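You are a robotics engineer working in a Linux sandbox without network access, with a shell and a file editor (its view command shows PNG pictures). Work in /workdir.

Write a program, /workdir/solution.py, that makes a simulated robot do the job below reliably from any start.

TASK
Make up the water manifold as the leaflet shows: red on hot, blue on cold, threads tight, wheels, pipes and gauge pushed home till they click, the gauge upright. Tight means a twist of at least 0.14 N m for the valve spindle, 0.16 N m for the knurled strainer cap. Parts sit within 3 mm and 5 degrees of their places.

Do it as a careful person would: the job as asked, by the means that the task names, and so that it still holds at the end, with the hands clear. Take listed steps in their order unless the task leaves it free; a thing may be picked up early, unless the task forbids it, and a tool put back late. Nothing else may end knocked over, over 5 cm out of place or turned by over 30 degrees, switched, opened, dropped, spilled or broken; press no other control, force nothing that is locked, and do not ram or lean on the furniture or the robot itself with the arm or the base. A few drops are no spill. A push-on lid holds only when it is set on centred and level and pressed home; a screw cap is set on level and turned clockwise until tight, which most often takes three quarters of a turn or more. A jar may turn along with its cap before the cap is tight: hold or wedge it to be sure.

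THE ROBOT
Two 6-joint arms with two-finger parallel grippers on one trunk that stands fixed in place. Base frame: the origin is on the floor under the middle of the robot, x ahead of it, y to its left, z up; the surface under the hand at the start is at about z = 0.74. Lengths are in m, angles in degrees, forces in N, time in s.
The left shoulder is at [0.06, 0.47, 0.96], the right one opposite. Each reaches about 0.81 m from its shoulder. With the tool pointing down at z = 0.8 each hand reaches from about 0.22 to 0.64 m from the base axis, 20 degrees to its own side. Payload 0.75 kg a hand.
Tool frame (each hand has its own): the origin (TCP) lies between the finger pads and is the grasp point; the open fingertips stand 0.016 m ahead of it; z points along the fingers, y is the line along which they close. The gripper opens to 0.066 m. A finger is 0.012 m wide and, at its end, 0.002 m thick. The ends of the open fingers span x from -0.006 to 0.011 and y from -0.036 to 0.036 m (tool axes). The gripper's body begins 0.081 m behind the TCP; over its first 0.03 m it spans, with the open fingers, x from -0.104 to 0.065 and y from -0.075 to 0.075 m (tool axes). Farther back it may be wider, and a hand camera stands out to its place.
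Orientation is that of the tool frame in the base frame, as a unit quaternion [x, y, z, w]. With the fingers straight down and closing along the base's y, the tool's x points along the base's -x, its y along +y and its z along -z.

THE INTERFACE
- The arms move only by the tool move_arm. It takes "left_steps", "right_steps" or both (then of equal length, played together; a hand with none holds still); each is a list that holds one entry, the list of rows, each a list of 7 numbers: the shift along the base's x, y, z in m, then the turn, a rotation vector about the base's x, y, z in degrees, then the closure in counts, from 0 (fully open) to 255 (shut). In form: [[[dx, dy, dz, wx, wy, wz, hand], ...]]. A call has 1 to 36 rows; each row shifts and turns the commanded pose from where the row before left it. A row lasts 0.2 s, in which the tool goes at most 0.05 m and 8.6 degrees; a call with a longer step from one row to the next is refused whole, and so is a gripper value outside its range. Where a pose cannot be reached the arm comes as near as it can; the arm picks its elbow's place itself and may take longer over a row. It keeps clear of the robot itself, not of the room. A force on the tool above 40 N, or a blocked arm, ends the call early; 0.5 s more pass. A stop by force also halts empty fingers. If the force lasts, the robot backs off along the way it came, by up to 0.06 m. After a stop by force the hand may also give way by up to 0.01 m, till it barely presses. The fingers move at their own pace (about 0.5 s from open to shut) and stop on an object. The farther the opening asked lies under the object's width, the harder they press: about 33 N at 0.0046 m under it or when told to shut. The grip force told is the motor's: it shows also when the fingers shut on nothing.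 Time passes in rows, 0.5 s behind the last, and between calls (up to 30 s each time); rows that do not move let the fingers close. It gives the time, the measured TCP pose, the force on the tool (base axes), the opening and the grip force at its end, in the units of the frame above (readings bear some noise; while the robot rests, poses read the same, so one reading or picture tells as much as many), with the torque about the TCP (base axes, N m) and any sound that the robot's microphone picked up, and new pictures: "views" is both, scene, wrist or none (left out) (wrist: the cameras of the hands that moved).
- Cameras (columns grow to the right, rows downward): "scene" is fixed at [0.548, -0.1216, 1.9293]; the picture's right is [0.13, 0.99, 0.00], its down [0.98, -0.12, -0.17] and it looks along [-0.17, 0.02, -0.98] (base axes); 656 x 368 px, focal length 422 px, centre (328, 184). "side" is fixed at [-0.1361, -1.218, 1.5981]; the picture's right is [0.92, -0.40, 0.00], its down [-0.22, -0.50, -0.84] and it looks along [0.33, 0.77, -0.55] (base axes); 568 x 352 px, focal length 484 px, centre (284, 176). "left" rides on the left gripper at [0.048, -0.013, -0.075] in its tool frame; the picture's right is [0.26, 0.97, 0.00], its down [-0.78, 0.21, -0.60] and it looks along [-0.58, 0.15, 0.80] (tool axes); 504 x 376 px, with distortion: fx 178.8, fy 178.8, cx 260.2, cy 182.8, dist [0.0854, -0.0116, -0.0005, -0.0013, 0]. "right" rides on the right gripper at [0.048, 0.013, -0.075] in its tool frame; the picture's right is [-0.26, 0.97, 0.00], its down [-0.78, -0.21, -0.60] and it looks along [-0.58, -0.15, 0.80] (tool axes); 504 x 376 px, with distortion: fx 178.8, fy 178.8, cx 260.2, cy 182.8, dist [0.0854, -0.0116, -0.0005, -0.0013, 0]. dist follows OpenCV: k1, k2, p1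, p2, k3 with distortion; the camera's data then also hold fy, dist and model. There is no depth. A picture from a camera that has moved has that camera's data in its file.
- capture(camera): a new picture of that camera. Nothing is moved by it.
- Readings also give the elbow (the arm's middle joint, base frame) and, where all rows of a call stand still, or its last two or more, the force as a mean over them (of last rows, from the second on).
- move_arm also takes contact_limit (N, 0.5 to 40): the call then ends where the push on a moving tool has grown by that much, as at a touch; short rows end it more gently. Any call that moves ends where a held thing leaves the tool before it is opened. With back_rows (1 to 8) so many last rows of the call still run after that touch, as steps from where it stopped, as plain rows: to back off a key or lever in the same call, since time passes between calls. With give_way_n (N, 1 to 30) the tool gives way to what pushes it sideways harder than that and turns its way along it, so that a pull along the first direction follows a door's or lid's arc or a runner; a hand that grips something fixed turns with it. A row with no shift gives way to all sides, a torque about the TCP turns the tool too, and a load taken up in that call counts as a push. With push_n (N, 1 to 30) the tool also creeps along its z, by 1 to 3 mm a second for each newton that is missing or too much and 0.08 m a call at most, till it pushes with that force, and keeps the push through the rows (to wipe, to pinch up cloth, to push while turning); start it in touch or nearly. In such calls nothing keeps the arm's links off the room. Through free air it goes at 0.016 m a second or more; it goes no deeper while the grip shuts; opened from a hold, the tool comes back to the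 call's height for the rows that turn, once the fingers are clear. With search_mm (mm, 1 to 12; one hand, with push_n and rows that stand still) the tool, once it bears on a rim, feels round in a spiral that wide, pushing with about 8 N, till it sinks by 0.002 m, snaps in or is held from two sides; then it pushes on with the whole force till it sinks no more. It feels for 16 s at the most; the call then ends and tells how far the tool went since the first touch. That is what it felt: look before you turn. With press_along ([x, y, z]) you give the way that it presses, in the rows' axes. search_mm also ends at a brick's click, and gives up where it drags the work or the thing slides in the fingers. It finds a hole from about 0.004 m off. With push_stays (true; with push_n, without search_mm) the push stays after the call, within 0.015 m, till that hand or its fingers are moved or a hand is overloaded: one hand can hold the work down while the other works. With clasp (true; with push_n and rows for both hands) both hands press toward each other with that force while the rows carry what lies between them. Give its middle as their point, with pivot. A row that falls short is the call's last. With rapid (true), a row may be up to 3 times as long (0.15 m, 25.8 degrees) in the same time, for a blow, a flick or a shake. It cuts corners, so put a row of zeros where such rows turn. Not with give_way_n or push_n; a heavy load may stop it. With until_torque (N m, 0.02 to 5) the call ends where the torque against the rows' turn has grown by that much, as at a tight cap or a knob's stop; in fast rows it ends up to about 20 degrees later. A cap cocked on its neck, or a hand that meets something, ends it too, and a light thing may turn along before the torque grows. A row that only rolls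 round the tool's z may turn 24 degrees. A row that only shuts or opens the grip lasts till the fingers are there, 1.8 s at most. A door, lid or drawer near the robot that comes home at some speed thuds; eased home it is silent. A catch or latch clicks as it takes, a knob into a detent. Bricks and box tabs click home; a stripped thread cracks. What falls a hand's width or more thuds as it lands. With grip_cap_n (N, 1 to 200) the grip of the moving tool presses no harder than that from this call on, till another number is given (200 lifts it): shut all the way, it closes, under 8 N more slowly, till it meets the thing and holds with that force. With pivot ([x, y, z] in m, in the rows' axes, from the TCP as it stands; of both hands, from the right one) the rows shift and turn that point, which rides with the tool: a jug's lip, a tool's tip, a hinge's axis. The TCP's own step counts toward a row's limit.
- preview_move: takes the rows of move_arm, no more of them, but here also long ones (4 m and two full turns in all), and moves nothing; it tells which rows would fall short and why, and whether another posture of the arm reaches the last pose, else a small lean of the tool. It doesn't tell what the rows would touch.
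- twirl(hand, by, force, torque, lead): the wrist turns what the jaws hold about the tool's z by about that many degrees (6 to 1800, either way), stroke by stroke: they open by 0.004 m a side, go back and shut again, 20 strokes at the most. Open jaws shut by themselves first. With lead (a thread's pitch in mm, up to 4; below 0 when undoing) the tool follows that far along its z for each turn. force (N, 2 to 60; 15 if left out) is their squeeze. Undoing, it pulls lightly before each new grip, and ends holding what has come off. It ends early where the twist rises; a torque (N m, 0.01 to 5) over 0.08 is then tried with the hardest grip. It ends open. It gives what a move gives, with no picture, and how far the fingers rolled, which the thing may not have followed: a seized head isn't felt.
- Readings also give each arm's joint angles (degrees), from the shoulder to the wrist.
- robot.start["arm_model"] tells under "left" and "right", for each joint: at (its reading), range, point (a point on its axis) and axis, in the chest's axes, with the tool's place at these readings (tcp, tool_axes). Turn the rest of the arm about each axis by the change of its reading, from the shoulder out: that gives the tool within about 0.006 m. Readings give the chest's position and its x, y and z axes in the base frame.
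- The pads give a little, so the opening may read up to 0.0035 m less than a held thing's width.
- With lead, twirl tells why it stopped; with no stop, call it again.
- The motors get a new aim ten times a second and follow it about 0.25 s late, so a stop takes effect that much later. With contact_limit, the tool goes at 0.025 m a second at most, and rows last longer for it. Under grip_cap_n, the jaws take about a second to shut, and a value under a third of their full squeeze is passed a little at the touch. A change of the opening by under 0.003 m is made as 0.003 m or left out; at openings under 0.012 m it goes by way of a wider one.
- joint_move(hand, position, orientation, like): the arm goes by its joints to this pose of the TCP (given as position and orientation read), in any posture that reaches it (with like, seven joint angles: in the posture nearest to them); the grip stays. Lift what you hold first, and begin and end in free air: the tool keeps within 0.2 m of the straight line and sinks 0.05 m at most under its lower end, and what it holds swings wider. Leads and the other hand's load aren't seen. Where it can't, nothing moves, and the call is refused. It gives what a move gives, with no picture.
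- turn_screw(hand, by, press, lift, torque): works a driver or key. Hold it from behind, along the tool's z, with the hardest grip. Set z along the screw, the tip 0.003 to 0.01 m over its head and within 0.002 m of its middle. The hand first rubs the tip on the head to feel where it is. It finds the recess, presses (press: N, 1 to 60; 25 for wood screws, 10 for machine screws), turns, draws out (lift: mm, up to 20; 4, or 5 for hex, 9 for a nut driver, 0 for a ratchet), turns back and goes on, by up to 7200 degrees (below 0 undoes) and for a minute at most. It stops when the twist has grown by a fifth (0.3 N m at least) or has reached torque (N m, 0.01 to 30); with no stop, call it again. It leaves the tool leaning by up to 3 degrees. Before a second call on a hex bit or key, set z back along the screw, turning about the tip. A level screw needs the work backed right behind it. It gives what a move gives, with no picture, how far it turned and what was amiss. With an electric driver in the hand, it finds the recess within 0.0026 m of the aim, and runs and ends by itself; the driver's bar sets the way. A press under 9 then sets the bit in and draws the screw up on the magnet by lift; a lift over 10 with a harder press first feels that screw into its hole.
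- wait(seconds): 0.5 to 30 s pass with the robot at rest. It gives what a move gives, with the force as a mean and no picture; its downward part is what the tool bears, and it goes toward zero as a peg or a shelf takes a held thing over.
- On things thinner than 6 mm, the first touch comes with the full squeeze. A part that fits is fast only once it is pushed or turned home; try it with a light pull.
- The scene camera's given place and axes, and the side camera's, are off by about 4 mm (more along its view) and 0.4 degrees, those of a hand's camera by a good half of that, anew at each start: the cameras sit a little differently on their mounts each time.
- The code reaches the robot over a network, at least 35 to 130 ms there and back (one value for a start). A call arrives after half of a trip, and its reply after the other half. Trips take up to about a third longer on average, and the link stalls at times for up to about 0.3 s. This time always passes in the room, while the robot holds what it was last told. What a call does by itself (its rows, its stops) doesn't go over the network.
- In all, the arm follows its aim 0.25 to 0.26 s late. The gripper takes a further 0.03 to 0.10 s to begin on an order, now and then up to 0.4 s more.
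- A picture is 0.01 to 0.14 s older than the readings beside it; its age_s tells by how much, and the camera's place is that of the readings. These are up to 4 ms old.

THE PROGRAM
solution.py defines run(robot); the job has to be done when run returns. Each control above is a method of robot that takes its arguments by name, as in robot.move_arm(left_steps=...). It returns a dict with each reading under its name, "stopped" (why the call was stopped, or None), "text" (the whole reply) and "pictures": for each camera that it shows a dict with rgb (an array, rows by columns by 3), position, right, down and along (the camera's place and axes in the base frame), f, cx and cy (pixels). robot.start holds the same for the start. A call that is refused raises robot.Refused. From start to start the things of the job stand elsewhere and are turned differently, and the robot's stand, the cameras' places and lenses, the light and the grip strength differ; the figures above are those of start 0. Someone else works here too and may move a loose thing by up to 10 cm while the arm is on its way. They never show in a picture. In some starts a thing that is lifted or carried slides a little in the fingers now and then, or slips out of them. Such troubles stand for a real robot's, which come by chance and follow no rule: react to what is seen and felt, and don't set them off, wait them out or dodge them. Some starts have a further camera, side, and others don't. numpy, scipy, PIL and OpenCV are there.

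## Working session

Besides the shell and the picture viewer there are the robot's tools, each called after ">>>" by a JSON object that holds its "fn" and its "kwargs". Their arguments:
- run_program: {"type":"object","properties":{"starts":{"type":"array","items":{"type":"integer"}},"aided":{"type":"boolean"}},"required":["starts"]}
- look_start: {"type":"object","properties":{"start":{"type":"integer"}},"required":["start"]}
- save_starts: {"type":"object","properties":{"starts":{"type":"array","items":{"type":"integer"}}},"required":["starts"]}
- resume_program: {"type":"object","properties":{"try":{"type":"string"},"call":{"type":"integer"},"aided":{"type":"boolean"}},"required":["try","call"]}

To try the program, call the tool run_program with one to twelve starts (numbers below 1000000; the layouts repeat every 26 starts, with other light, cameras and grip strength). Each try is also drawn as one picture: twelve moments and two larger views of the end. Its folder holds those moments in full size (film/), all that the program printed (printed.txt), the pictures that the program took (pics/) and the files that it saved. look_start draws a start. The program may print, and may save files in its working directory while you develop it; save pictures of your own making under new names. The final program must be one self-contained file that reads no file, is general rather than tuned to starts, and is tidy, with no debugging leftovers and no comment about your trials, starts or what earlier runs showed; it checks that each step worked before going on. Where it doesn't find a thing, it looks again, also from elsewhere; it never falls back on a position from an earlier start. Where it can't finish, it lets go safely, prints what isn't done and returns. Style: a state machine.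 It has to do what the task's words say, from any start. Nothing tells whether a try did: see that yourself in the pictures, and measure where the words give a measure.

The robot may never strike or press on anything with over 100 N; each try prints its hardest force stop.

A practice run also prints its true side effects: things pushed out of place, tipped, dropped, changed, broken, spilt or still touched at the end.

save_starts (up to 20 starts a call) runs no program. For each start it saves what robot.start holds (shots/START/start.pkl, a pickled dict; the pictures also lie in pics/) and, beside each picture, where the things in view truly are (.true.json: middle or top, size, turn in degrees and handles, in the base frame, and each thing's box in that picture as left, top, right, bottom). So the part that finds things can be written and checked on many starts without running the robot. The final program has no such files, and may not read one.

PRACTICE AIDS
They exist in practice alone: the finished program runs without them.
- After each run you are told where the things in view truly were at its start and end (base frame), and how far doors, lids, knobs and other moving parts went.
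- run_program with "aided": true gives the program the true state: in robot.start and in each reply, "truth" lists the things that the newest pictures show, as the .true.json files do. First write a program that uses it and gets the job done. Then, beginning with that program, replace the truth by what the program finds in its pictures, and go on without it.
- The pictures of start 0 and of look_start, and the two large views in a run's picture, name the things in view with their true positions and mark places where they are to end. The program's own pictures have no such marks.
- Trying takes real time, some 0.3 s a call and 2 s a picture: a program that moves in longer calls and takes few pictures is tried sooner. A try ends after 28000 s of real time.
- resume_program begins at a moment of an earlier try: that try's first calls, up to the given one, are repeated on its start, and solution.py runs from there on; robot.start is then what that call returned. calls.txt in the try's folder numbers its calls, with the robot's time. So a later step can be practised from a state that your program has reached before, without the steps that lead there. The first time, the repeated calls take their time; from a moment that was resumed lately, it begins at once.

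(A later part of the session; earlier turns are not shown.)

>>> {"fn": "run_program", "kwargs": {"starts": [1055,1060,1061,1062,1063,1064,1065,1066,1067,1068,1069,1070]}}

```text
start 1055: the program ran to its end; ended at 4442 s after 2680 calls; force stops 0; side effects: crew pile was pushed out of place; picture: runs/055_start1055/film.png
truly, at the start (base frame, m): mesh strainer middle [0.342, -0.458, 0.787], turned -98.0 degrees; valve spindle middle [0.282, -0.548, 0.752], turned -113.0 degrees; red handwheel middle [0.616, 0.031, 0.751], turned -115.0 degrees; red pipe tail middle [0.337, 0.237, 0.754], turned -90.0 degrees; valve spindle middle [0.591, -0.358, 0.752], turned -78.0 degrees; red handwheel middle [0.61, 0.245, 0.751], turned -7.0 degrees; red pipe tail middle [0.337, 0.331, 0.754], turned -90.0 degrees; valve spindle middle [0.393, -0.118, 0.752], turned 77.0 degrees; blue handwheel middle [0.461, 0.215, 0.751], turned 168.0 degrees; blue pipe tail middle [0.337, 0.187, 0.754], turned -90.0 degrees; valve spindle middle [0.291, -0.162, 0.752], turned 139.0 degrees; blue handwheel middle [0.302, 0.419, 0.751], turned 171.0 degrees; blue pipe tail middle [0.337, 0.285, 0.754], turned -90.0 degrees; knurled strainer cap middle [0.425, -0.451, 0.773], turned -98.0 degrees; pressure gauge middle [0.29, -0.268, 0.763], turned 111.0 degrees; leaflet middle [0.761, 0.002, 0.873], turned -88.0 degrees
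truly, at the end (base frame, m): mesh strainer middle [0.342, -0.458, 0.787], turned -98.0 degrees; valve spindle middle [0.515, 0.105, 0.828], turned -15.0 degrees; red handwheel middle [0.515, 0.105, 0.849], turned -105.0 degrees; red pipe tail middle [0.434, 0.04, 0.785], turned 90.0 degrees; valve spindle middle [0.515, -0.105, 0.828], turned 115.0 degrees; red handwheel middle [0.515, 0.04, 0.849], turned -31.0 degrees; red pipe tail middle [0.434, 0.105, 0.785], turned -90.0 degrees; valve spindle middle [0.515, -0.04, 0.828], turned 96.0 degrees; blue handwheel middle [0.515, -0.04, 0.849], turned -134.0 degrees; blue pipe tail middle [0.434, -0.04, 0.785], turned -90.0 degrees; valve spindle middle [0.515, 0.04, 0.828], turned 107.0 degrees; blue handwheel middle [0.515, -0.105, 0.849], turned -16.0 degrees; blue pipe tail middle [0.434, -0.105, 0.785], turned 90.0 degrees; knurled strainer cap middle [0.425, -0.451, 0.773], turned -98.0 degrees; pressure gauge middle [0.515, -0.172, 0.827], turned -89.0 degrees; folded orange t-shirt middle [0.371, 0.741, 0.769], turned -102.0 degrees
scout: no free way for the left arm
spindle 2: done
spindle 3: done
spindle 1: done
choose: no spindle can be taken
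choose: no spindle can be taken
choose: no spindle can be taken
spindle 4: done
red wheel 2: done
blue wheel 3: done
red wheel 1: done
blue wheel 4: done
shove: the left hand does not get to its goal
shove: the left hand does not get to its goal
shove: the left hand does not get to its goal
shove: the left hand does not get to its goal
shove: the left hand does not get to its goal
shove: the left hand does not get to its goal
lay: the place for the red pipe is taken
shove: the left hand does not get to its goal
shove: the left hand does not get to its goal
shove: the left hand does not get to its goal
shove: the left hand does not get to its goal
shove: the left hand does not get to its goal
shove: the left hand does not get to its goal
shove: the left hand does not get to its goal
shove: the left hand does not get to its goal
shove: the left hand does not get to its goal
shove: the left hand does not get to its goal
shove: the left hand does not get to its goal
gauge: done
inspect: the red pipe 2 is not in its seat
red pipe 2: done
close_in: the blue pipe is not where it was
blue pipe 3: done
close_in: the red pipe is not where it was
red pipe 1: done
blue pipe 4: done
Not done: strainer, strainer cap

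start 1060: the program ran to its end; ended at 1556 s after 1192 calls; force stops 0; side effects: none; picture: runs/055_start1060/film.png
truly, at the start (base frame, m): mesh strainer middle [0.488, -0.415, 0.787], turned -89.0 degrees; valve spindle middle [0.294, -0.417, 0.752], turned -37.0 degrees; red handwheel middle [0.416, 0.03, 0.751], turned 76.0 degrees; red pipe tail middle [0.387, 0.187, 0.754], turned -90.0 degrees; valve spindle middle [0.475, -0.169, 0.752], turned -110.0 degrees; red handwheel middle [0.493, 0.371, 0.751], turned 75.0 degrees; red pipe tail middle [0.387, 0.281, 0.754], turned -90.0 degrees; valve spindle middle [0.595, -0.485, 0.752], turned 63.0 degrees; blue handwheel middle [0.296, -0.217, 0.751], turned 134.0 degrees; blue pipe tail middle [0.387, 0.137, 0.754], turned -90.0 degrees; valve spindle middle [0.363, -0.212, 0.752], turned 18.0 degrees; blue handwheel middle [0.335, -0.068, 0.751], turned -80.0 degrees; blue pipe tail middle [0.387, 0.235, 0.754], turned -90.0 degrees; knurled strainer cap middle [0.448, -0.511, 0.773], turned -93.0 degrees; pressure gauge middle [0.444, -0.283, 0.763], turned -11.0 degrees
truly, at the end (base frame, m): mesh strainer middle [0.564, -0.291, 0.817], turned -149.0 degrees; valve spindle middle [0.565, -0.155, 0.828], turned 91.0 degrees; red handwheel middle [0.565, -0.01, 0.849], turned 29.0 degrees; red pipe tail middle [0.484, -0.01, 0.785], turned -90.0 degrees; valve spindle middle [0.565, -0.01, 0.828], turned 152.0 degrees; red handwheel middle [0.565, 0.055, 0.849], turned 149.0 degrees; red pipe tail middle [0.484, 0.055, 0.785], turned -90.0 degrees; valve spindle middle [0.565, -0.09, 0.828], turned 89.0 degrees; blue handwheel middle [0.565, -0.155, 0.849], turned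 30.0 degrees; blue pipe tail middle [0.484, -0.09, 0.785], turned -90.0 degrees; valve spindle middle [0.565, 0.055, 0.828], turned 101.0 degrees; blue handwheel middle [0.565, -0.09, 0.849], turned -165.0 degrees; blue pipe tail middle [0.484, -0.155, 0.785], turned -90.0 degrees; knurled strainer cap middle [0.565, -0.29, 0.843], turned -48.0 degrees; pressure gauge middle [0.565, -0.222, 0.827], turned -89.0 degrees; folded orange t-shirt middle [0.495, 0.688, 0.769], turned -89.0 degrees
spindle 2: done
spindle 1: done
spindle 3: done
spindle 4: done
red wheel 2: done
red wheel 1: done
blue wheel 3: done
blue wheel 4: done
strainer: done
strainer cap: done
gauge: done
red pipe 2: done
red pipe 1: done
blue pipe 3: done
blue pipe 4: done
The manifold is made up.

start 1061: the program ran to its end; ended at 1787 s after 1329 calls; force stops 0; side effects: none; picture: runs/055_start1061/film.png
truly, at the start (base frame, m): mesh strainer middle [0.426, -0.286, 0.787], turned -81.0 degrees; valve spindle middle [0.344, 0.021, 0.752], turned -85.0 degrees; red handwheel middle [0.473, 0.45, 0.751], turned 126.0 degrees; red pipe tail middle [0.337, 0.337, 0.754], turned -90.0 degrees; valve spindle middle [0.556, 0.142, 0.755], turned 20.0 degrees; red handwheel middle [0.586, 0.301, 0.751], turned -111.0 degrees; red pipe tail middle [0.337, 0.431, 0.754], turned -90.0 degrees; valve spindle middle [0.554, -0.014, 0.755], turned 82.0 degrees; blue handwheel middle [0.583, 0.454, 0.751], turned 54.0 degrees; blue pipe tail middle [0.337, 0.287, 0.754], turned -90.0 degrees; valve spindle middle [0.305, -0.072, 0.752], turned -158.0 degrees; blue handwheel middle [0.328, 0.212, 0.751], turned 50.0 degrees; blue pipe tail middle [0.337, 0.385, 0.754],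 turned -90.0 degrees; knurled strainer cap middle [0.429, -0.346, 0.773], turned -69.0 degrees; pressure gauge middle [0.518, -0.324, 0.763], turned 106.0 degrees
truly, at the end (base frame, m): mesh strainer middle [0.514, -0.141, 0.817], turned 112.0 degrees; valve spindle middle [0.515, -0.005, 0.828], turned 90.0 degrees; red handwheel middle [0.515, 0.14, 0.849], turned -90.0 degrees; red pipe tail middle [0.434, 0.14, 0.785], turned -90.0 degrees; valve spindle middle [0.515, 0.205, 0.828], turned -74.0 degrees; red handwheel middle [0.515, 0.205, 0.849], turned -179.0 degrees; red pipe tail middle [0.434, 0.205, 0.785], turned -90.0 degrees; valve spindle middle [0.515, 0.14, 0.828], turned -90.0 degrees; blue handwheel middle [0.515, -0.005, 0.849], turned -91.0 degrees; blue pipe tail middle [0.434, -0.005, 0.785], turned -90.0 degrees; valve spindle middle [0.515, 0.06, 0.828], turned 78.0 degrees; blue handwheel middle [0.515, 0.06, 0.849], turned -105.0 degrees; blue pipe tail middle [0.434, 0.06, 0.785], turned -90.0 degrees; knurled strainer cap middle [0.515, -0.14, 0.843], turned -53.0 degrees; pressure gauge middle [0.515, -0.072, 0.827], turned -90.0 degrees
spindle 4: done
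spindle 3: done
lay: the right arm stopped (right hand): the held thing left the tool; the commanded pose is now the measured one
spindle 2: done
spindle 1: done
blue wheel 4: done
blue wheel 3: done
red wheel 2: done
red wheel 1: done
strainer: done
strainer cap: done
gauge: done
blue pipe 4: done
blue pipe 3: done
red pipe 2: done
red pipe 1: done
The manifold is made up.

start 1062: the program ran to its end; ended at 2146 s after 1472 calls; force stops 0; side effects: none; picture: runs/055_start1062/film.png
truly, at the start (base frame, m): mesh strainer middle [0.371, -0.41, 0.787], turned -98.0 degrees; valve spindle middle [0.463, -0.222, 0.752], turned 75.0 degrees; red handwheel middle [0.497, 0.245, 0.751], turned -102.0 degrees; red pipe tail middle [0.387, 0.287, 0.754], turned -90.0 degrees; valve spindle middle [0.394, -0.047, 0.752], turned -36.0 degrees; red handwheel middle [0.384, 0.1, 0.751], turned -58.0 degrees; red pipe tail middle [0.387, 0.381, 0.754], turned -90.0 degrees; valve spindle middle [0.428, -0.115, 0.752], turned 113.0 degrees; blue handwheel middle [0.624, 0.319, 0.751], turned -11.0 degrees; blue pipe tail middle [0.387, 0.237, 0.754], turned -90.0 degrees; valve spindle middle [0.308, -0.276, 0.752], turned 155.0 degrees; blue handwheel middle [0.281, 0.204, 0.751], turned -135.0 degrees; blue pipe tail middle [0.387, 0.335, 0.754], turned -90.0 degrees; knurled strainer cap middle [0.443, -0.414, 0.773], turned -102.0 degrees; pressure gauge middle [0.372, -0.511, 0.763], turned -151.0 degrees; leaflet middle [0.77, 0.01, 0.873], turned -88.0 degrees
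truly, at the end (base frame, m): mesh strainer middle [0.565, -0.191, 0.817], turned 17.0 degrees; valve spindle middle [0.565, -0.055, 0.828], turned 93.0 degrees; red handwheel middle [0.565, 0.09, 0.849], turned -45.0 degrees; red pipe tail middle [0.484, 0.09, 0.785], turned -90.0 degrees; valve spindle middle [0.565, 0.01, 0.828], turned 110.0 degrees; red handwheel middle [0.565, 0.155, 0.849], turned 165.0 degrees; red pipe tail middle [0.484, 0.155, 0.785], turned -90.0 degrees; valve spindle middle [0.565, 0.155, 0.828], turned 4.0 degrees; blue handwheel middle [0.565, 0.01, 0.849], turned 30.0 degrees; blue pipe tail middle [0.484, 0.01, 0.785], turned -90.0 degrees; valve spindle middle [0.565, 0.09, 0.828], turned 82.0 degrees; blue handwheel middle [0.565, -0.055, 0.849], turned 180.0 degrees; blue pipe tail middle [0.484, -0.055, 0.785], turned -90.0 degrees; knurled strainer cap middle [0.565, -0.19, 0.843], turned 50.0 degrees; pressure gauge middle [0.565, -0.122, 0.827], turned -90.0 degrees
spindle 3: done
insert: the spindle 4 has tipped in the fingers
spindle 4: done
close_in: the spindle is not where it was
close_in: the spindle is not where it was
spindle 1: done
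spindle 2: done
blue wheel 3: done
blue wheel 4: done
red wheel 2: done
red wheel 1: done
strainer: done
strainer cap: done
gauge: done
blue pipe 3: done
blue pipe 4: done
red pipe 2: done
red pipe 1: done
The manifold is made up.

start 1063: the program ran to its end; ended at 1682 s after 1148 calls; force stops 0; side effects: none; picture: runs/055_start1063/film.png
truly, at the start (base frame, m): mesh strainer middle [0.358, -0.463, 0.787], turned -106.0 degrees; valve spindle middle [0.428, -0.208, 0.752], turned 56.0 degrees; red handwheel middle [0.612, 0.19, 0.751], turned 122.0 degrees; red pipe tail middle [0.337, 0.237, 0.754], turned -90.0 degrees; valve spindle middle [0.281, -0.134, 0.752], turned -84.0 degrees; red handwheel middle [0.418, 0.094, 0.751], turned -74.0 degrees; red pipe tail middle [0.337, 0.331, 0.754], turned -90.0 degrees; valve spindle middle [0.35, -0.607, 0.752], turned -4.0 degrees; blue handwheel middle [0.37, -0.141, 0.751], turned -91.0 degrees; blue pipe tail middle [0.337, 0.187, 0.754], turned -90.0 degrees; valve spindle middle [0.403, -0.069, 0.752], turned 8.0 degrees; blue handwheel middle [0.335, 0.053, 0.751], turned 178.0 degrees; blue pipe tail middle [0.337, 0.285, 0.754], turned -90.0 degrees; knurled strainer cap middle [0.44, -0.473, 0.773], turned -101.0 degrees; pressure gauge middle [0.436, -0.305, 0.763], turned -164.0 degrees; leaflet middle [0.716, -0.181, 0.873], turned -89.0 degrees
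truly, at the end (base frame, m): mesh strainer middle [0.515, -0.241, 0.817], turned 149.0 degrees; valve spindle middle [0.515, 0.105, 0.828], turned 4.0 degrees; red handwheel middle [0.515, 0.04, 0.849], turned 120.0 degrees; red pipe tail middle [0.434, 0.105, 0.785], turned -90.0 degrees; valve spindle middle [0.515, -0.105, 0.828], turned 89.0 degrees; red handwheel middle [0.515, 0.105, 0.849], turned -165.0 degrees; red pipe tail middle [0.434, 0.04, 0.785], turned -90.0 degrees; valve spindle middle [0.515, -0.04, 0.828], turned 97.0 degrees; blue handwheel middle [0.515, -0.04, 0.849], turned -120.0 degrees; blue pipe tail middle [0.434, -0.105, 0.785], turned -90.0 degrees; valve spindle middle [0.515, 0.04, 0.828], turned 104.0 degrees; blue handwheel middle [0.515, -0.105, 0.849], turned 135.0 degrees; blue pipe tail middle [0.434, -0.04, 0.785], turned -90.0 degrees; knurled strainer cap middle [0.515, -0.24, 0.843], turned -176.0 degrees; pressure gauge middle [0.515, -0.172, 0.827], turned -89.0 degrees; folded orange t-shirt middle [0.445, 0.738, 0.769], turned -89.0 degrees
spindle 3: done
spindle 2: done
spindle 4: done
pick: the fingers did not close on the spindle as they should
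spindle 1: done
blue wheel 3: done
red wheel 2: done
blue wheel 4: done
red wheel 1: done
strainer: done
strainer cap: done
gauge: done
blue pipe 3: done
red pipe 2: done
blue pipe 4: done
red pipe 1: done
The manifold is made up.

start 1064: the program ran to its end; ended at 1893 s after 1394 calls; force stops 0; side effects: none; picture: runs/055_start1064/film.png
truly, at the start (base frame, m): mesh strainer middle [0.412, -0.467, 0.787], turned -88.0 degrees; valve spindle middle [0.301, -0.137, 0.752], turned 50.0 degrees; red handwheel middle [0.576, 0.443, 0.751], turned 150.0 degrees; red pipe tail middle [0.387, 0.237, 0.754], turned -90.0 degrees; valve spindle middle [0.428, -0.029, 0.752], turned -127.0 degrees; red handwheel middle [0.629, -0.055, 0.751], turned 78.0 degrees; red pipe tail middle [0.387, 0.331, 0.754], turned -90.0 degrees; valve spindle middle [0.477, -0.21, 0.752], turned -28.0 degrees; blue handwheel middle [0.369, 0.063, 0.751], turned -73.0 degrees; blue pipe tail middle [0.387, 0.187, 0.754], turned -90.0 degrees; valve spindle middle [0.404, -0.187, 0.752], turned 9.0 degrees; blue handwheel middle [0.683, 0.178, 0.751], turned 64.0 degrees; blue pipe tail middle [0.387, 0.285, 0.754], turned -90.0 degrees; knurled strainer cap middle [0.485, -0.454, 0.773], turned -86.0 degrees; pressure gauge middle [0.452, -0.577, 0.763], turned -145.0 degrees
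truly, at the end (base frame, m): mesh strainer middle [0.565, -0.241, 0.817], turned 26.0 degrees; valve spindle middle [0.565, -0.04, 0.828], turned 90.0 degrees; red handwheel middle [0.565, 0.04, 0.849], turned 46.0 degrees; red pipe tail middle [0.484, 0.105, 0.785], turned -90.0 degrees; valve spindle middle [0.565, 0.04, 0.828], turned 88.0 degrees; red handwheel middle [0.565, 0.105, 0.849], turned 106.0 degrees; red pipe tail middle [0.484, 0.04, 0.785], turned -90.0 degrees; valve spindle middle [0.565, -0.105, 0.828], turned 92.0 degrees; blue handwheel middle [0.565, -0.04, 0.849], turned -119.0 degrees; blue pipe tail middle [0.484, -0.105, 0.785], turned 90.0 degrees; valve spindle middle [0.565, 0.105, 0.828], turned -2.0 degrees; blue handwheel middle [0.565, -0.105, 0.849], turned 13.0 degrees; blue pipe tail middle [0.484, -0.04, 0.785], turned -90.0 degrees; knurled strainer cap middle [0.565, -0.24, 0.843], turned -60.0 degrees; pressure gauge middle [0.565, -0.172, 0.827], turned -89.0 degrees; folded orange t-shirt middle [0.495, 0.738, 0.769], turned -89.0 degrees
spindle 2: done
spindle 3: done
spindle 1: done
spindle 4: done
red wheel 2: done
blue wheel 3: done
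red wheel 1: done
blue wheel 4: done
strainer: done
strainer cap: done
gauge: done
red pipe 2: done
blue pipe 3: done
red pipe 1: done
blue pipe 4: done
The manifold is made up.

start 1065: the program ran to its end; ended at 2098 s after 1456 calls; force stops 0; side effects: none; picture: runs/055_start1065/film.png
truly, at the start (base frame, m): mesh strainer middle [0.421, -0.401, 0.787], turned -109.0 degrees; valve spindle middle [0.309, -0.368, 0.752], turned -166.0 degrees; red handwheel middle [0.586, 0.316, 0.751], turned -124.0 degrees; red pipe tail middle [0.387, 0.287, 0.754], turned -90.0 degrees; valve spindle middle [0.438, -0.101, 0.752], turned -138.0 degrees; red handwheel middle [0.579, 0.471, 0.751], turned 169.0 degrees; red pipe tail middle [0.387, 0.381, 0.754], turned -90.0 degrees; valve spindle middle [0.636, -0.128, 0.752], turned 120.0 degrees; blue handwheel middle [0.427, 0.122, 0.751], turned -16.0 degrees; blue pipe tail middle [0.387, 0.237, 0.754], turned -90.0 degrees; valve spindle middle [0.475, -0.186, 0.752], turned 115.0 degrees; blue handwheel middle [0.516, 0.259, 0.751], turned -105.0 degrees; blue pipe tail middle [0.387, 0.335, 0.754], turned -90.0 degrees; knurled strainer cap middle [0.488, -0.418, 0.773], turned -79.0 degrees; pressure gauge middle [0.644, -0.055, 0.763], turned -9.0 degrees
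truly, at the end (base frame, m): mesh strainer middle [0.565, -0.19, 0.817], turned 134.0 degrees; valve spindle middle [0.565, 0.09, 0.828], turned 1.0 degrees; red handwheel middle [0.565, 0.09, 0.849], turned -91.0 degrees; red pipe tail middle [0.484, 0.09, 0.785], turned -90.0 degrees; valve spindle middle [0.565, 0.01, 0.828], turned 96.0 degrees; red handwheel middle [0.565, 0.155, 0.849], turned 75.0 degrees; red pipe tail middle [0.484, 0.155, 0.785], turned -90.0 degrees; valve spindle middle [0.565, 0.155, 0.828], turned -2.0 degrees; blue handwheel middle [0.565, 0.01, 0.849], turned -59.0 degrees; blue pipe tail middle [0.484, 0.01, 0.785], turned -90.0 degrees; valve spindle middle [0.565, -0.055, 0.828], turned 94.0 degrees; blue handwheel middle [0.565, -0.055, 0.849], turned -74.0 degrees; blue pipe tail middle [0.484, -0.055, 0.785], turned -90.0 degrees; knurled strainer cap middle [0.565, -0.19, 0.843], turned -130.0 degrees; pressure gauge middle [0.565, -0.122, 0.827], turned -91.0 degrees
spindle 3: done
spindle 4: done
pick: the fingers did not close on the spindle as they should
spindle 2: done
lay: a pose is out of the reach of the right arm
spindle 1: done
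blue wheel 3: done
blue wheel 4: done
red wheel 2: done
red wheel 1: done
strainer: done
strainer cap: done
gauge: done
blue pipe 3: done
blue pipe 4: done
red pipe 2: done
red pipe 1: done
The manifold is made up.

start 1066: the program ran to its end; ended at 1925 s after 1394 calls; force stops 0; side effects: none; picture: runs/055_start1066/film.png
truly, at the start (base frame, m): mesh strainer middle [0.333, -0.505, 0.787], turned -75.0 degrees; valve spindle middle [0.388, -0.592, 0.752], turned -112.0 degrees; red handwheel middle [0.399, 0.068, 0.751], turned 72.0 degrees; red pipe tail middle [0.337, 0.187, 0.754], turned -90.0 degrees; valve spindle middle [0.333, -0.313, 0.752], turned -141.0 degrees; red handwheel middle [0.605, 0.26, 0.751], turned -49.0 degrees; red pipe tail middle [0.337, 0.281, 0.754], turned -90.0 degrees; valve spindle middle [0.345, -0.228, 0.752], turned 23.0 degrees; blue handwheel middle [0.608, -0.023, 0.751], turned -150.0 degrees; blue pipe tail middle [0.337, 0.137, 0.754], turned -90.0 degrees; valve spindle middle [0.401, -0.144, 0.752], turned 178.0 degrees; blue handwheel middle [0.424, -0.002, 0.751], turned 32.0 degrees; blue pipe tail middle [0.337, 0.235, 0.754], turned -90.0 degrees; knurled strainer cap middle [0.433, -0.487, 0.773], turned -116.0 degrees; pressure gauge middle [0.281, -0.08, 0.763], turned 68.0 degrees
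truly, at the end (base frame, m): mesh strainer middle [0.514, -0.291, 0.817], turned 144.0 degrees; red handwheel middle [0.515, 0.055, 0.849], turned -16.0 degrees; red pipe tail middle [0.434, 0.055, 0.785], turned 90.0 degrees; valve spindle middle [0.515, 0.055, 0.828], turned 91.0 degrees; red handwheel middle [0.515, -0.01, 0.849], turned -30.0 degrees; red pipe tail middle [0.434, -0.01, 0.785], turned -90.0 degrees; valve spindle middle [0.515, -0.01, 0.828], turned 88.0 degrees; blue handwheel middle [0.515, -0.155, 0.849], turned -75.0 degrees; blue pipe tail middle [0.434, -0.09, 0.785], turned -90.0 degrees; valve spindle middle [0.515, -0.09, 0.828], turned 177.0 degrees; blue handwheel middle [0.515, -0.09, 0.849], turned 105.0 degrees; blue pipe tail middle [0.434, -0.155, 0.785], turned -90.0 degrees; knurled strainer cap middle [0.515, -0.29, 0.843], turned -98.0 degrees; pressure gauge middle [0.515, -0.222, 0.827], turned -90.0 degrees; folded orange t-shirt middle [0.445, 0.688, 0.769], turned -89.0 degrees; folded orange t-shirt middle [0.441, 0.678, 0.749], turned -91.0 degrees
spindle 2: done
spindle 1: done
spindle 3: done
spindle 4: done
red wheel 2: done
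red wheel 1: done
blue wheel 3: done
blue wheel 4: done
strainer: done
strainer cap: done
gauge: done
red pipe 2: done
red pipe 1: done
blue pipe 3: done
blue pipe 4: done
The manifold is made up.

start 1067: the program ran to its end; ended at 1847 s after 1362 calls; force stops 1, the hardest at 40 N; side effects: none; picture: runs/055_start1067/film.png
truly, at the start (base frame, m): mesh strainer middle [0.323, -0.399, 0.787], turned -103.0 degrees; valve spindle middle [0.357, -0.136, 0.752], turned 146.0 degrees; red handwheel middle [0.586, 0.413, 0.751], turned 175.0 degrees; red pipe tail middle [0.337, 0.287, 0.754], turned -90.0 degrees; valve spindle middle [0.42, 0.035, 0.752], turned 56.0 degrees; red handwheel middle [0.619, 0.211, 0.751], turned 167.0 degrees; red pipe tail middle [0.337, 0.381, 0.754], turned -90.0 degrees; valve spindle middle [0.284, -0.073, 0.752], turned 37.0 degrees; blue handwheel middle [0.617, 0.28, 0.751], turned 142.0 degrees; blue pipe tail middle [0.337, 0.237, 0.754], turned -90.0 degrees; valve spindle middle [0.532, -0.273, 0.752], turned 88.0 degrees; blue handwheel middle [0.321, 0.01, 0.751], turned -75.0 degrees; blue pipe tail middle [0.337, 0.335, 0.754], turned -90.0 degrees; knurled strainer cap middle [0.394, -0.427, 0.773], turned -85.0 degrees; pressure gauge middle [0.507, -0.42, 0.763], turned -122.0 degrees
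truly, at the end (base frame, m): mesh strainer middle [0.516, -0.19, 0.817], turned 49.0 degrees; valve spindle middle [0.515, -0.055, 0.828], turned 93.0 degrees; red handwheel middle [0.515, 0.155, 0.849], turned 89.0 degrees; red pipe tail middle [0.434, 0.09, 0.785], turned -90.0 degrees; valve spindle middle [0.515, 0.09, 0.828], turned 49.0 degrees; red handwheel middle [0.515, 0.09, 0.849], turned 149.0 degrees; red pipe tail middle [0.434, 0.155, 0.785], turned -90.0 degrees; valve spindle middle [0.515, 0.01, 0.828], turned 71.0 degrees; blue handwheel middle [0.515, -0.055, 0.849], turned 132.0 degrees; blue pipe tail middle [0.434, 0.01, 0.785], turned -90.0 degrees; valve spindle middle [0.515, 0.155, 0.828], turned -14.0 degrees; blue handwheel middle [0.515, 0.01, 0.849], turned -30.0 degrees; blue pipe tail middle [0.434, -0.055, 0.785], turned -90.0 degrees; knurled strainer cap middle [0.515, -0.19, 0.843], turned 9.0 degrees; pressure gauge middle [0.515, -0.122, 0.827], turned -90.0 degrees; folded orange t-shirt middle [0.445, 0.788, 0.769], turned -89.0 degrees
spindle 3: done
spindle 4: done
spindle 2: done
spindle 1: done
blue wheel 3: done
blue wheel 4: done
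red wheel 2: done
red wheel 1: done
strainer: done
insert: the right arm stopped in row 2 (right hand): the force on the tool passed its limit at 40 N (the readings are from after the stop); the commanded pose is now the measured one
strainer cap: done
gauge: done
blue pipe 3: done
blue pipe 4: done
red pipe 2: done
red pipe 1: done
The manifold is made up.

start 1068: the program ran to its end; ended at 1700 s after 1234 calls; force stops 0; side effects: none; picture: runs/055_start1068/film.png
truly, at the start (base frame, m): mesh strainer middle [0.38, -0.417, 0.787], turned -86.0 degrees; valve spindle middle [0.408, 0.057, 0.752], turned -37.0 degrees; red handwheel middle [0.46, 0.156, 0.751], turned -176.0 degrees; red pipe tail middle [0.387, 0.287, 0.754], turned -90.0 degrees; valve spindle middle [0.595, -0.278, 0.752], turned 136.0 degrees; red handwheel middle [0.504, 0.375, 0.751], turned -64.0 degrees; red pipe tail middle [0.387, 0.381, 0.754], turned -90.0 degrees; valve spindle middle [0.392, -0.114, 0.752], turned 82.0 degrees; blue handwheel middle [0.48, 0.048, 0.751], turned -147.0 degrees; blue pipe tail middle [0.387, 0.237, 0.754], turned -90.0 degrees; valve spindle middle [0.432, -0.051, 0.752], turned -51.0 degrees; blue handwheel middle [0.592, 0.272, 0.751], turned 103.0 degrees; blue pipe tail middle [0.387, 0.335, 0.754], turned -90.0 degrees; knurled strainer cap middle [0.441, -0.418, 0.773], turned -89.0 degrees; pressure gauge middle [0.642, -0.091, 0.763], turned -34.0 degrees
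truly, at the end (base frame, m): mesh strainer middle [0.565, -0.19, 0.817], turned 13.0 degrees; valve spindle middle [0.565, 0.09, 0.828], turned 102.0 degrees; red handwheel middle [0.565, 0.09, 0.849], turned 76.0 degrees; red pipe tail middle [0.484, 0.09, 0.785], turned -90.0 degrees; valve spindle middle [0.565, 0.155, 0.828], turned -14.0 degrees; red handwheel middle [0.565, 0.155, 0.849], turned 105.0 degrees; red pipe tail middle [0.484, 0.155, 0.785], turned -90.0 degrees; valve spindle middle [0.565, 0.01, 0.828], turned 133.0 degrees; blue handwheel middle [0.565, 0.01, 0.849], turned 149.0 degrees; blue pipe tail middle [0.484, 0.01, 0.785], turned -90.0 degrees; valve spindle middle [0.565, -0.055, 0.828], turned 150.0 degrees; blue handwheel middle [0.565, -0.055, 0.849], turned 29.0 degrees; blue pipe tail middle [0.484, -0.055, 0.785], turned -90.0 degrees; knurled strainer cap middle [0.565, -0.19, 0.843], turned -46.0 degrees; pressure gauge middle [0.565, -0.122, 0.827], turned -89.0 degrees
spindle 3: done
spindle 4: done
pick: the left arm stopped in row 4 (left hand): the held thing left the tool; the commanded pose is now the measured one
spindle 2: done
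spindle 1: done
blue wheel 3: done
blue wheel 4: done
red wheel 2: done
red wheel 1: done
strainer: done
strainer cap: done
gauge: done
blue pipe 3: done
blue pipe 4: done
red pipe 2: done
red pipe 1: done
The manifold is made up.

start 1069: the program ran to its end; ended at 1698 s after 1281 calls; force stops 0; side effects: none; picture: runs/055_start1069/film.png
truly, at the start (base frame, m): mesh strainer middle [0.406, -0.393, 0.787], turned -101.0 degrees; valve spindle middle [0.372, -0.213, 0.752], turned -110.0 degrees; red handwheel middle [0.506, 0.39, 0.751], turned -129.0 degrees; red pipe tail middle [0.387, 0.287, 0.754], turned -90.0 degrees; valve spindle middle [0.441, -0.031, 0.752], turned 130.0 degrees; red handwheel middle [0.34, 0.127, 0.751], turned 102.0 degrees; red pipe tail middle [0.387, 0.381, 0.754], turned -90.0 degrees; valve spindle middle [0.682, -0.397, 0.752], turned 98.0 degrees; blue handwheel middle [0.456, 0.101, 0.751], turned -17.0 degrees; blue pipe tail middle [0.387, 0.237, 0.754], turned -90.0 degrees; valve spindle middle [0.536, -0.24, 0.752], turned 64.0 degrees; blue handwheel middle [0.573, 0.286, 0.751], turned 126.0 degrees; blue pipe tail middle [0.387, 0.335, 0.754], turned -90.0 degrees; knurled strainer cap middle [0.479, -0.416, 0.773], turned -64.0 degrees; pressure gauge middle [0.306, -0.316, 0.763], turned 166.0 degrees; leaflet middle [0.742, 0.112, 0.873], turned -93.0 degrees
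truly, at the end (base frame, m): mesh strainer middle [0.565, -0.191, 0.817], turned -29.0 degrees; valve spindle middle [0.565, 0.01, 0.828], turned 90.0 degrees; red handwheel middle [0.565, 0.155, 0.849], turned -45.0 degrees; red pipe tail middle [0.484, 0.09, 0.785], turned -90.0 degrees; valve spindle middle [0.565, -0.055, 0.828], turned 90.0 degrees; red handwheel middle [0.565, 0.09, 0.849], turned 135.0 degrees; red pipe tail middle [0.484, 0.155, 0.785], turned -90.0 degrees; valve spindle middle [0.565, 0.09, 0.828], turned 1.0 degrees; blue handwheel middle [0.565, 0.01, 0.849], turned -106.0 degrees; blue pipe tail middle [0.484, 0.01, 0.785], turned -90.0 degrees; valve spindle middle [0.565, 0.155, 0.828], turned 36.0 degrees; blue handwheel middle [0.565, -0.055, 0.849], turned 73.0 degrees; blue pipe tail middle [0.484, -0.055, 0.785], turned -90.0 degrees; knurled strainer cap middle [0.565, -0.19, 0.843], turned -172.0 degrees; pressure gauge middle [0.565, -0.122, 0.827], turned -90.0 degrees
spindle 3: done
spindle 4: done
spindle 2: done
spindle 1: done
blue wheel 3: done
blue wheel 4: done
red wheel 2: done
red wheel 1: done
strainer: done
strainer cap: done
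gauge: done
blue pipe 3: done
blue pipe 4: done
red pipe 2: done
red pipe 1: done
The manifold is made up.

start 1070: the program ran to its end; ended at 1840 s after 1422 calls; force stops 0; side effects: none; picture: runs/055_start1070/film.png
truly, at the start (base frame, m): mesh strainer middle [0.378, -0.375, 0.787], turned -63.0 degrees; valve spindle middle [0.498, 0.029, 0.752], turned 31.0 degrees; red handwheel middle [0.427, 0.096, 0.751], turned -12.0 degrees; red pipe tail middle [0.387, 0.287, 0.754], turned -90.0 degrees; valve spindle middle [0.383, -0.09, 0.752], turned 5.0 degrees; red handwheel middle [0.486, 0.262, 0.751], turned -155.0 degrees; red pipe tail middle [0.387, 0.381, 0.754], turned -90.0 degrees; valve spindle middle [0.596, -0.237, 0.752], turned 111.0 degrees; blue handwheel middle [0.351, 0.164, 0.751], turned -177.0 degrees; blue pipe tail middle [0.387, 0.237, 0.754], turned -90.0 degrees; valve spindle middle [0.33, -0.103, 0.752], turned -21.0 degrees; blue handwheel middle [0.583, 0.366, 0.751], turned 39.0 degrees; blue pipe tail middle [0.387, 0.335, 0.754], turned -90.0 degrees; knurled strainer cap middle [0.489, -0.366, 0.773], turned -74.0 degrees; pressure gauge middle [0.525, -0.464, 0.763], turned 78.0 degrees
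truly, at the end (base frame, m): mesh strainer middle [0.565, -0.19, 0.817], turned -41.0 degrees; valve spindle middle [0.565, 0.155, 0.828], turned -1.0 degrees; red handwheel middle [0.565, 0.09, 0.849], turned -61.0 degrees; red pipe tail middle [0.484, 0.09, 0.785], turned -90.0 degrees; valve spindle middle [0.565, -0.055, 0.828], turned 108.0 degrees; red handwheel middle [0.565, 0.155, 0.849], turned -47.0 degrees; red pipe tail middle [0.484, 0.155, 0.785], turned -90.0 degrees; valve spindle middle [0.565, 0.09, 0.828], turned 54.0 degrees; blue handwheel middle [0.565, 0.01, 0.849], turned 74.0 degrees; blue pipe tail middle [0.484, 0.01, 0.785], turned -90.0 degrees; valve spindle middle [0.565, 0.01, 0.828], turned 157.0 degrees; blue handwheel middle [0.565, -0.055, 0.849], turned 131.0 degrees; blue pipe tail middle [0.484, -0.055, 0.785], turned -90.0 degrees; knurled strainer cap middle [0.565, -0.19, 0.843], turned -5.0 degrees; pressure gauge middle [0.565, -0.122, 0.827], turned -89.0 degrees
spindle 3: done
spindle 4: done
spindle 2: done
spindle 1: done
blue wheel 3: done
push: the right arm stopped in row 2 (right hand): the held thing left the tool; the commanded pose is now the measured one
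red wheel 2: done
red wheel 1: done
strainer: done
strainer cap: done
gauge: done
blue pipe 3: done
blue pipe 4: done
red pipe 2: done
red pipe 1: done
Not done: blue wheel 4
```

```bash
cd /workdir; cmp solution.py /tmp/solution_v12.py && echo same; cat src/m2_arm.py; head -5 runs/055_start1070/calls.txt; grep -n -i "click\|left the tool" runs/055_start1070/calls.txt | cut -c1-200 | head -30
```

```text
same
# ---------------------------------------------------------------- arm control

STIFFNESS = np.array([180., 185, 360, 40, 110, 30])
ROW_SHIFT = 0.048
ROW_TURN = 8.4 * DEG
MAX_ROWS = 36
BLOCKED = 7 * MM


class Trouble(Exception):
    """A step did not go as planned; the state machine decides how to go on."""


def sweeps_wide(side, start, goal):
    """Whether the joints' straight way dips or strays so far that joint_move would take a way of its own."""
    places = forward(side, np.linspace(start, goal, 25)).p
    stray = np.linalg.norm(places - np.linspace(places[0], places[-1], 25), axis=1).max()
    return places[[0, -1], 2].min() - places[:, 2].min() > 0.035 or stray > 0.18


class Arm:
    """One arm. Its soft joints sag and stick, so each is aimed past its goal by what it is known to trail."""

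    def __init__(self, robot, side):
        self.robot, self.side = robot, side
        self.offset = np.zeros(6)
        self.trail = np.zeros((2, 6))
        self.way = np.zeros(6)
        self.closure = 0
        self.command = None
        self.clicks = 0
        self.read(robot.start)

    def read(self, reply):
        """Blends the coarse joint readings with the finer reading of the tool's pose."""
        side = self.side
        q = np.radians(np.delete(np.array(reply[side + '_joint angles'], float), 2)) * READING_SIGN[side]
        tool = forward(side, q)
        turn = Rotation.from_quat(reply[side + '_orientation']).as_matrix() @ tool.R.T
        weight = np.repeat([1 / (0.05 * MM), 1 / (0.04 * DEG)], 3)
        rows = np.vstack([jacobian(side, q) * weight[:, None], np.eye(6) / (0.03 * DEG)])
        miss = np.r_[np.r_[reply[side + '_position'] - tool.p, to_vector(turn)] * weight, np.zeros(6)]
        self.q = q + np.linalg.lstsq(rows, miss, rcond=None)[0]
        self.opening = reply[side + '_opening']
        self.torque = np.array(reply[side + '_ft_torque'], float)
        heard = ' '.join(line for line in reply.get('text', '').splitlines() if line.startswith('heard'))
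        self.clicks += ('snap' in heard or 'click' in heard) - ('pop' in heard)
        self.reply = reply

    @property
    def tool(self):
        return forward(self.side, self.q + self.offset)

    def solve(self, tool, near=None):
        q = inverse(self.side, tool, self.q if near is None else near)
        return None if q is None else q - self.offset

    def aim(self, q, way):
        """The command that brings the joints to q when each comes from the given side (-1 to 1)."""
        upper, fore = np.sin(q[1] + 0.2), np.sin(q[1] + q[2])
        tool, axes, _ = chain(self.side, q)
        hand = axes @ np.cross(tool.axis, -Z)
        sag = np.array([0, 1.0 * upper + 0.72 * fore + 0.08 * hand[1], 0.33 * fore + 0.19 * hand[2],
                        0.2 * hand[3], 0.25 * hand[4], 0])
        friction = np.array([0.145, 0.58 * upper + 0.83 * fore + 0.15 * hand[1], 0.41, 0.09, 0.17, 0.11])
        learned = self.trail[0] * (1 - way) / 2 + self.trail[1] * (1 + way) / 2
        return q + (friction * way - sag) * DEG + learned

    def learn(self, goal, gain):
        miss = np.clip(goal - self.q, -0.5 * DEG, 0.5 * DEG) * gain * np.abs(self.way)
        self.trail[0] += miss * np.where(self.way < 0, 1, 0.3)
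        self.trail[1] += miss * np.where(self.way > 0, 1, 0.3)
        self.trail = np.clip(self.trail, -0.8 * DEG, 0.8 * DEG)

    def swing(self, q, splits=3):
        """Goes by the joints through free air, in halves if need be; this also makes the command known again."""
        if splits and sweeps_wide(self.side, self.q, q):
            return self.swing_in_halves(q, splits - 1)
        self.way = np.where(np.abs(q - self.q) > 0.5 * DEG, np.sign(q - self.q), 0)
        command = np.clip(self.aim(q, self.way), JOINT_MIN, JOINT_MAX)
        tool = forward(self.side, command)
        like = np.insert(np.degrees(command * READING_SIGN[self.side]), 2, 0)
        try:
            self.read(self.robot.joint_move(hand=self.side, position=tool.p.tolist(), like=like.tolist(),
                                            orientation=Rotation.from_matrix(tool.R).as_quat().tolist()))
        except self.robot.Refused as why:
            if not splits:
                raise Trouble(f'the {self.side} arm cannot swing there ({why})')
            return self.swing_in_halves(q, splits - 1)
        self.command = command
        self.check_stop()

    def swing_in_halves(self, q, splits):
        self.swing((self.q + q) / 2, splits)
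        self.swing(q, splits)

    def check_stop(self):
        if self.reply['stopped'] or 'out of reach' in self.reply['text']:
            self.command = None
            raise Trouble(f"the {self.side} arm {self.reply['stopped'] or 'fell short'}")

    def play(self, commands, closures=None, **options):
        """Sends joint commands, one a row, as the tool steps that move_arm takes."""
        if self.command is None:
            self.command = self.q.copy()
        closures = closures or [self.closure] * len(commands)
        rows, last = [], forward(self.side, self.command)
        for command, closure in zip(commands, closures):
            tool = forward(self.side, command)
            shift, turn = tool.p - last.p, to_vector(tool.R @ last.R.T)
            n = max(1, int(np.ceil(max(norm(shift) / ROW_SHIFT, norm(turn) / ROW_TURN))))
            rows += [(np.r_[shift, np.degrees(turn)] / n).tolist() + [int(closure)]] * n
            last = tool
        self.closure = closures[-1]
        self.command = commands[-1]
        for i in range(0, len(rows), MAX_ROWS):
            self.read(self.robot.move_arm(**{self.side + '_steps': [rows[i:i + MAX_ROWS]]}, **options))
            self.check_stop()

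    def joints_along(self, path):
        qs = [self.q]
        for tool in path:
            qs.append(self.solve(tool, qs[-1]))
            if qs[-1] is None or np.abs(qs[-1] - qs[-2]).max() > 50 * DEG:
                raise Trouble(f'a pose is out of the reach of the {self.side} arm')
        return qs[1:]

    def commands_along(self, qs):
        commands, turning = [], self.q.copy()
        for q in qs:
            moved = np.abs(q - turning) > 0.04 * DEG
            self.way = np.where(moved, np.sign(q - turning), self.way if commands else 0)
            turning = np.where(moved, q, turning)
            commands.append(self.aim(q, self.way))
        return commands

    def follow(self, path, gain=0.15, **options):
        qs = self.joints_along(path)
        self.play(self.commands_along(qs), **options)
        if norm(self.tool.p - path[-1].p) < BLOCKED:
            self.learn(qs[-1], gain)

    def line(self, goal, step=0.02, start=None):
        """Poses on the straight way to the goal; the last steps are shorter, to arrive gently."""
        start = start or self.tool
        size = max(norm(goal.p - start.p) / step, norm(to_vector(goal.R @ start.R.T)) / (7 * DEG))
        n = max(1, int(np.ceil(size)))
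        ts = np.arange(1, n + 1) / n
        if size > 0.5:
            ts = np.r_[ts[:-1], 1 - 0.25 / n, 1]
        return [start.toward(goal, t) for t in ts]

    def go(self, goal, step=0.02, **options):
        self.follow(self.line(goal, step), **options)

    def press(self, path, force, point):
        """Follows the path while the point (in the tool frame) pushes with that force."""
        qs = self.joints_along(path)
        bends = [jacobian(self.side, q + self.offset, tool.apply(point))[:3].T @ force / STIFFNESS
                 for q, tool in zip(qs, path)]
        self.play([command + bend for command, bend in zip(self.commands_along(qs), bends)])

    def arrive(self, goal, way, within=1.5 * MM):
        """Comes to the goal from a little way off in that direction, and again while it ends too far from it.

        Where it keeps ending short, something is in the way, and the goal gives way a little.
        """
        for attempt in range(7):
            self.go(goal.shifted(way * 5 * MM))
            self.go(goal, gain=0.25)
            miss = self.tool.p - goal.p
            if norm(miss) < within + attempt * 0.3 * MM:
                return
            if attempt and miss @ way > BLOCKED:
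                break
            goal = goal.shifted(way * np.clip(miss @ way, 0, 0.8 * MM) * bool(attempt))
        raise Trouble(f'the {self.side} hand does not get to its goal')

    def relax(self):
        """Stays where it is and presses on nothing."""
        self.way = np.zeros(6)
        self.play([self.aim(self.q, self.way)])

    def grip(self, opening, **options):
        closure = int(round(255 * (1 - np.clip(opening / MAX_OPENING, 0, 1))))
        self.play([self.command if self.command is not None else self.q], [closure], **options)
1 2.1 s joint_move
2 4.4 s joint_move
3 4.5 s capture
4 7.4 s joint_move
5 7.5 s capture
```

View /workdir/runs/055_start1055/film.png

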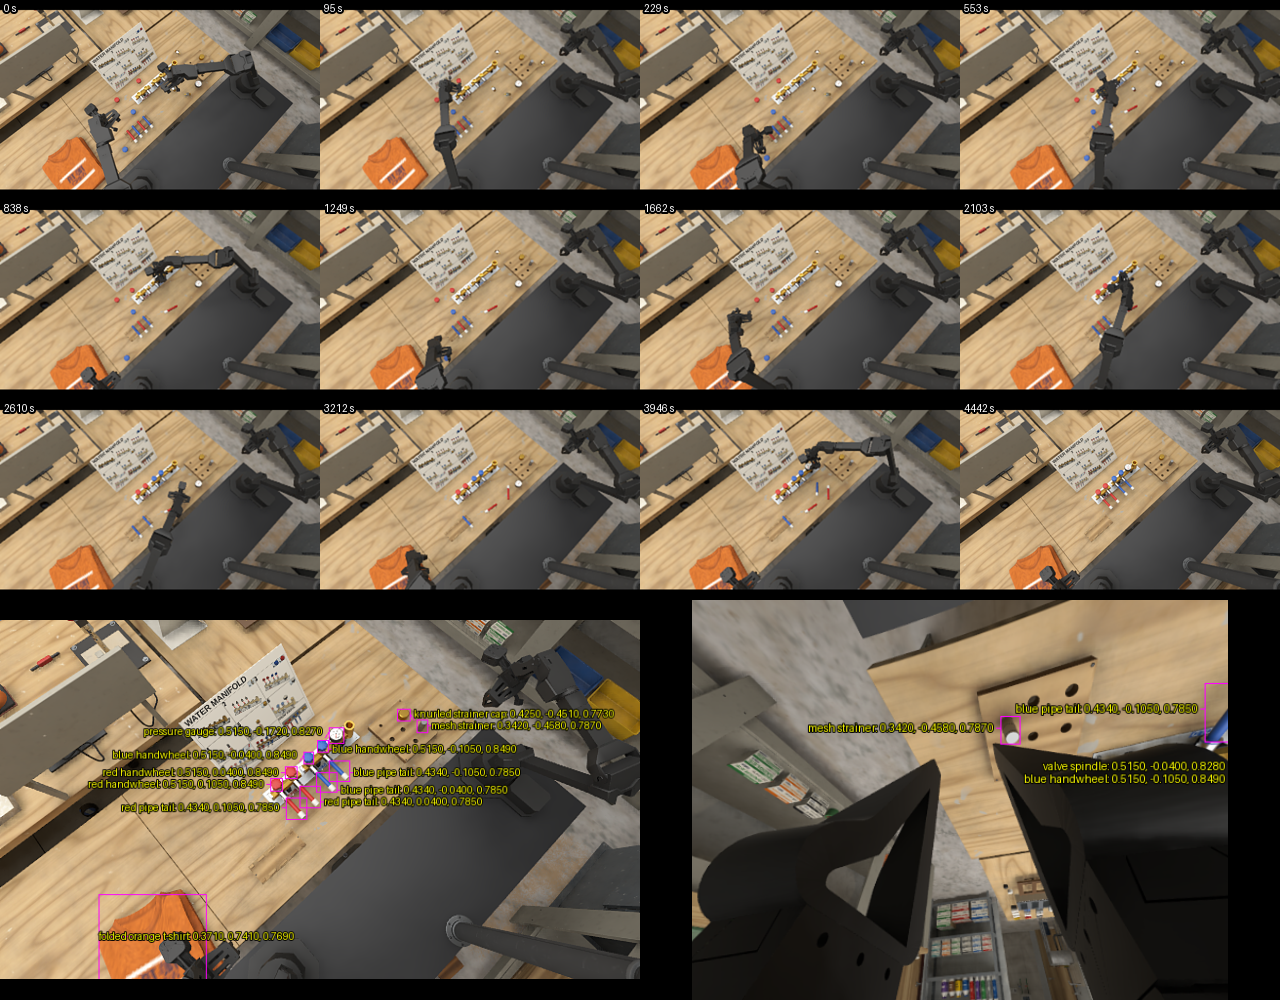

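```bash
cd /workdir; for r in runs/055_start*; do echo $r $(stat -c %y $r/solution.py $r/pics/000_scene.png $r/film.png 2>/dev/null | cut -c12-19) $(ls -tr $r/pics | sed -n '12p' | xargs -I{} stat -c %y $r/pics/{} | cut -c12-19); done; ls runs/055_start1070/pics | grep png | sort -n | awk -F_ '$1>560 && $1<1000' | sed 's/.png//' | tr '\n' ' '
```

```text
runs/055_start1055 03:05:21 00:00:00 00:00:00 00:00:00
runs/055_start1060 03:05:21 00:00:00 00:00:00 00:00:00
runs/055_start1061 03:05:21 00:00:00 00:00:00 00:00:00
runs/055_start1062 03:05:34 00:00:00 00:00:00 00:00:00
runs/055_start1063 03:05:21 00:00:00 00:00:00 00:00:00
runs/055_start1064 03:05:35 00:00:00 00:00:00 00:00:00
runs/055_start1065 03:05:37 00:00:00 00:00:00 00:00:00
runs/055_start1066 03:05:51 00:00:00 00:00:00 00:00:00
runs/055_start1067 03:05:37 00:00:00 00:00:00 00:00:00
runs/055_start1068 03:05:54 00:00:00 00:00:00 00:00:00
runs/055_start1069 03:05:54 00:00:00 00:00:00 00:00:00
runs/055_start1070 03:05:54 00:00:00 00:00:00 00:00:00
610_left 614_left 616_left 623_left 627_left 637_left 641_left 643_left 648_left 653_left 655_left 657_left 665_left 675_left 780_left 786_left 788_left 793_left 796_left 798_left 800_left 804_left 813_left 817_left 820_left 825_left 828_left 838_left 844_right 846_right 855_right 858_right 860_right 862_right 872_right 888_right 891_right 910_right 913_right 932_right 935_right 959_right 962_right 982_right 985_right 
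```

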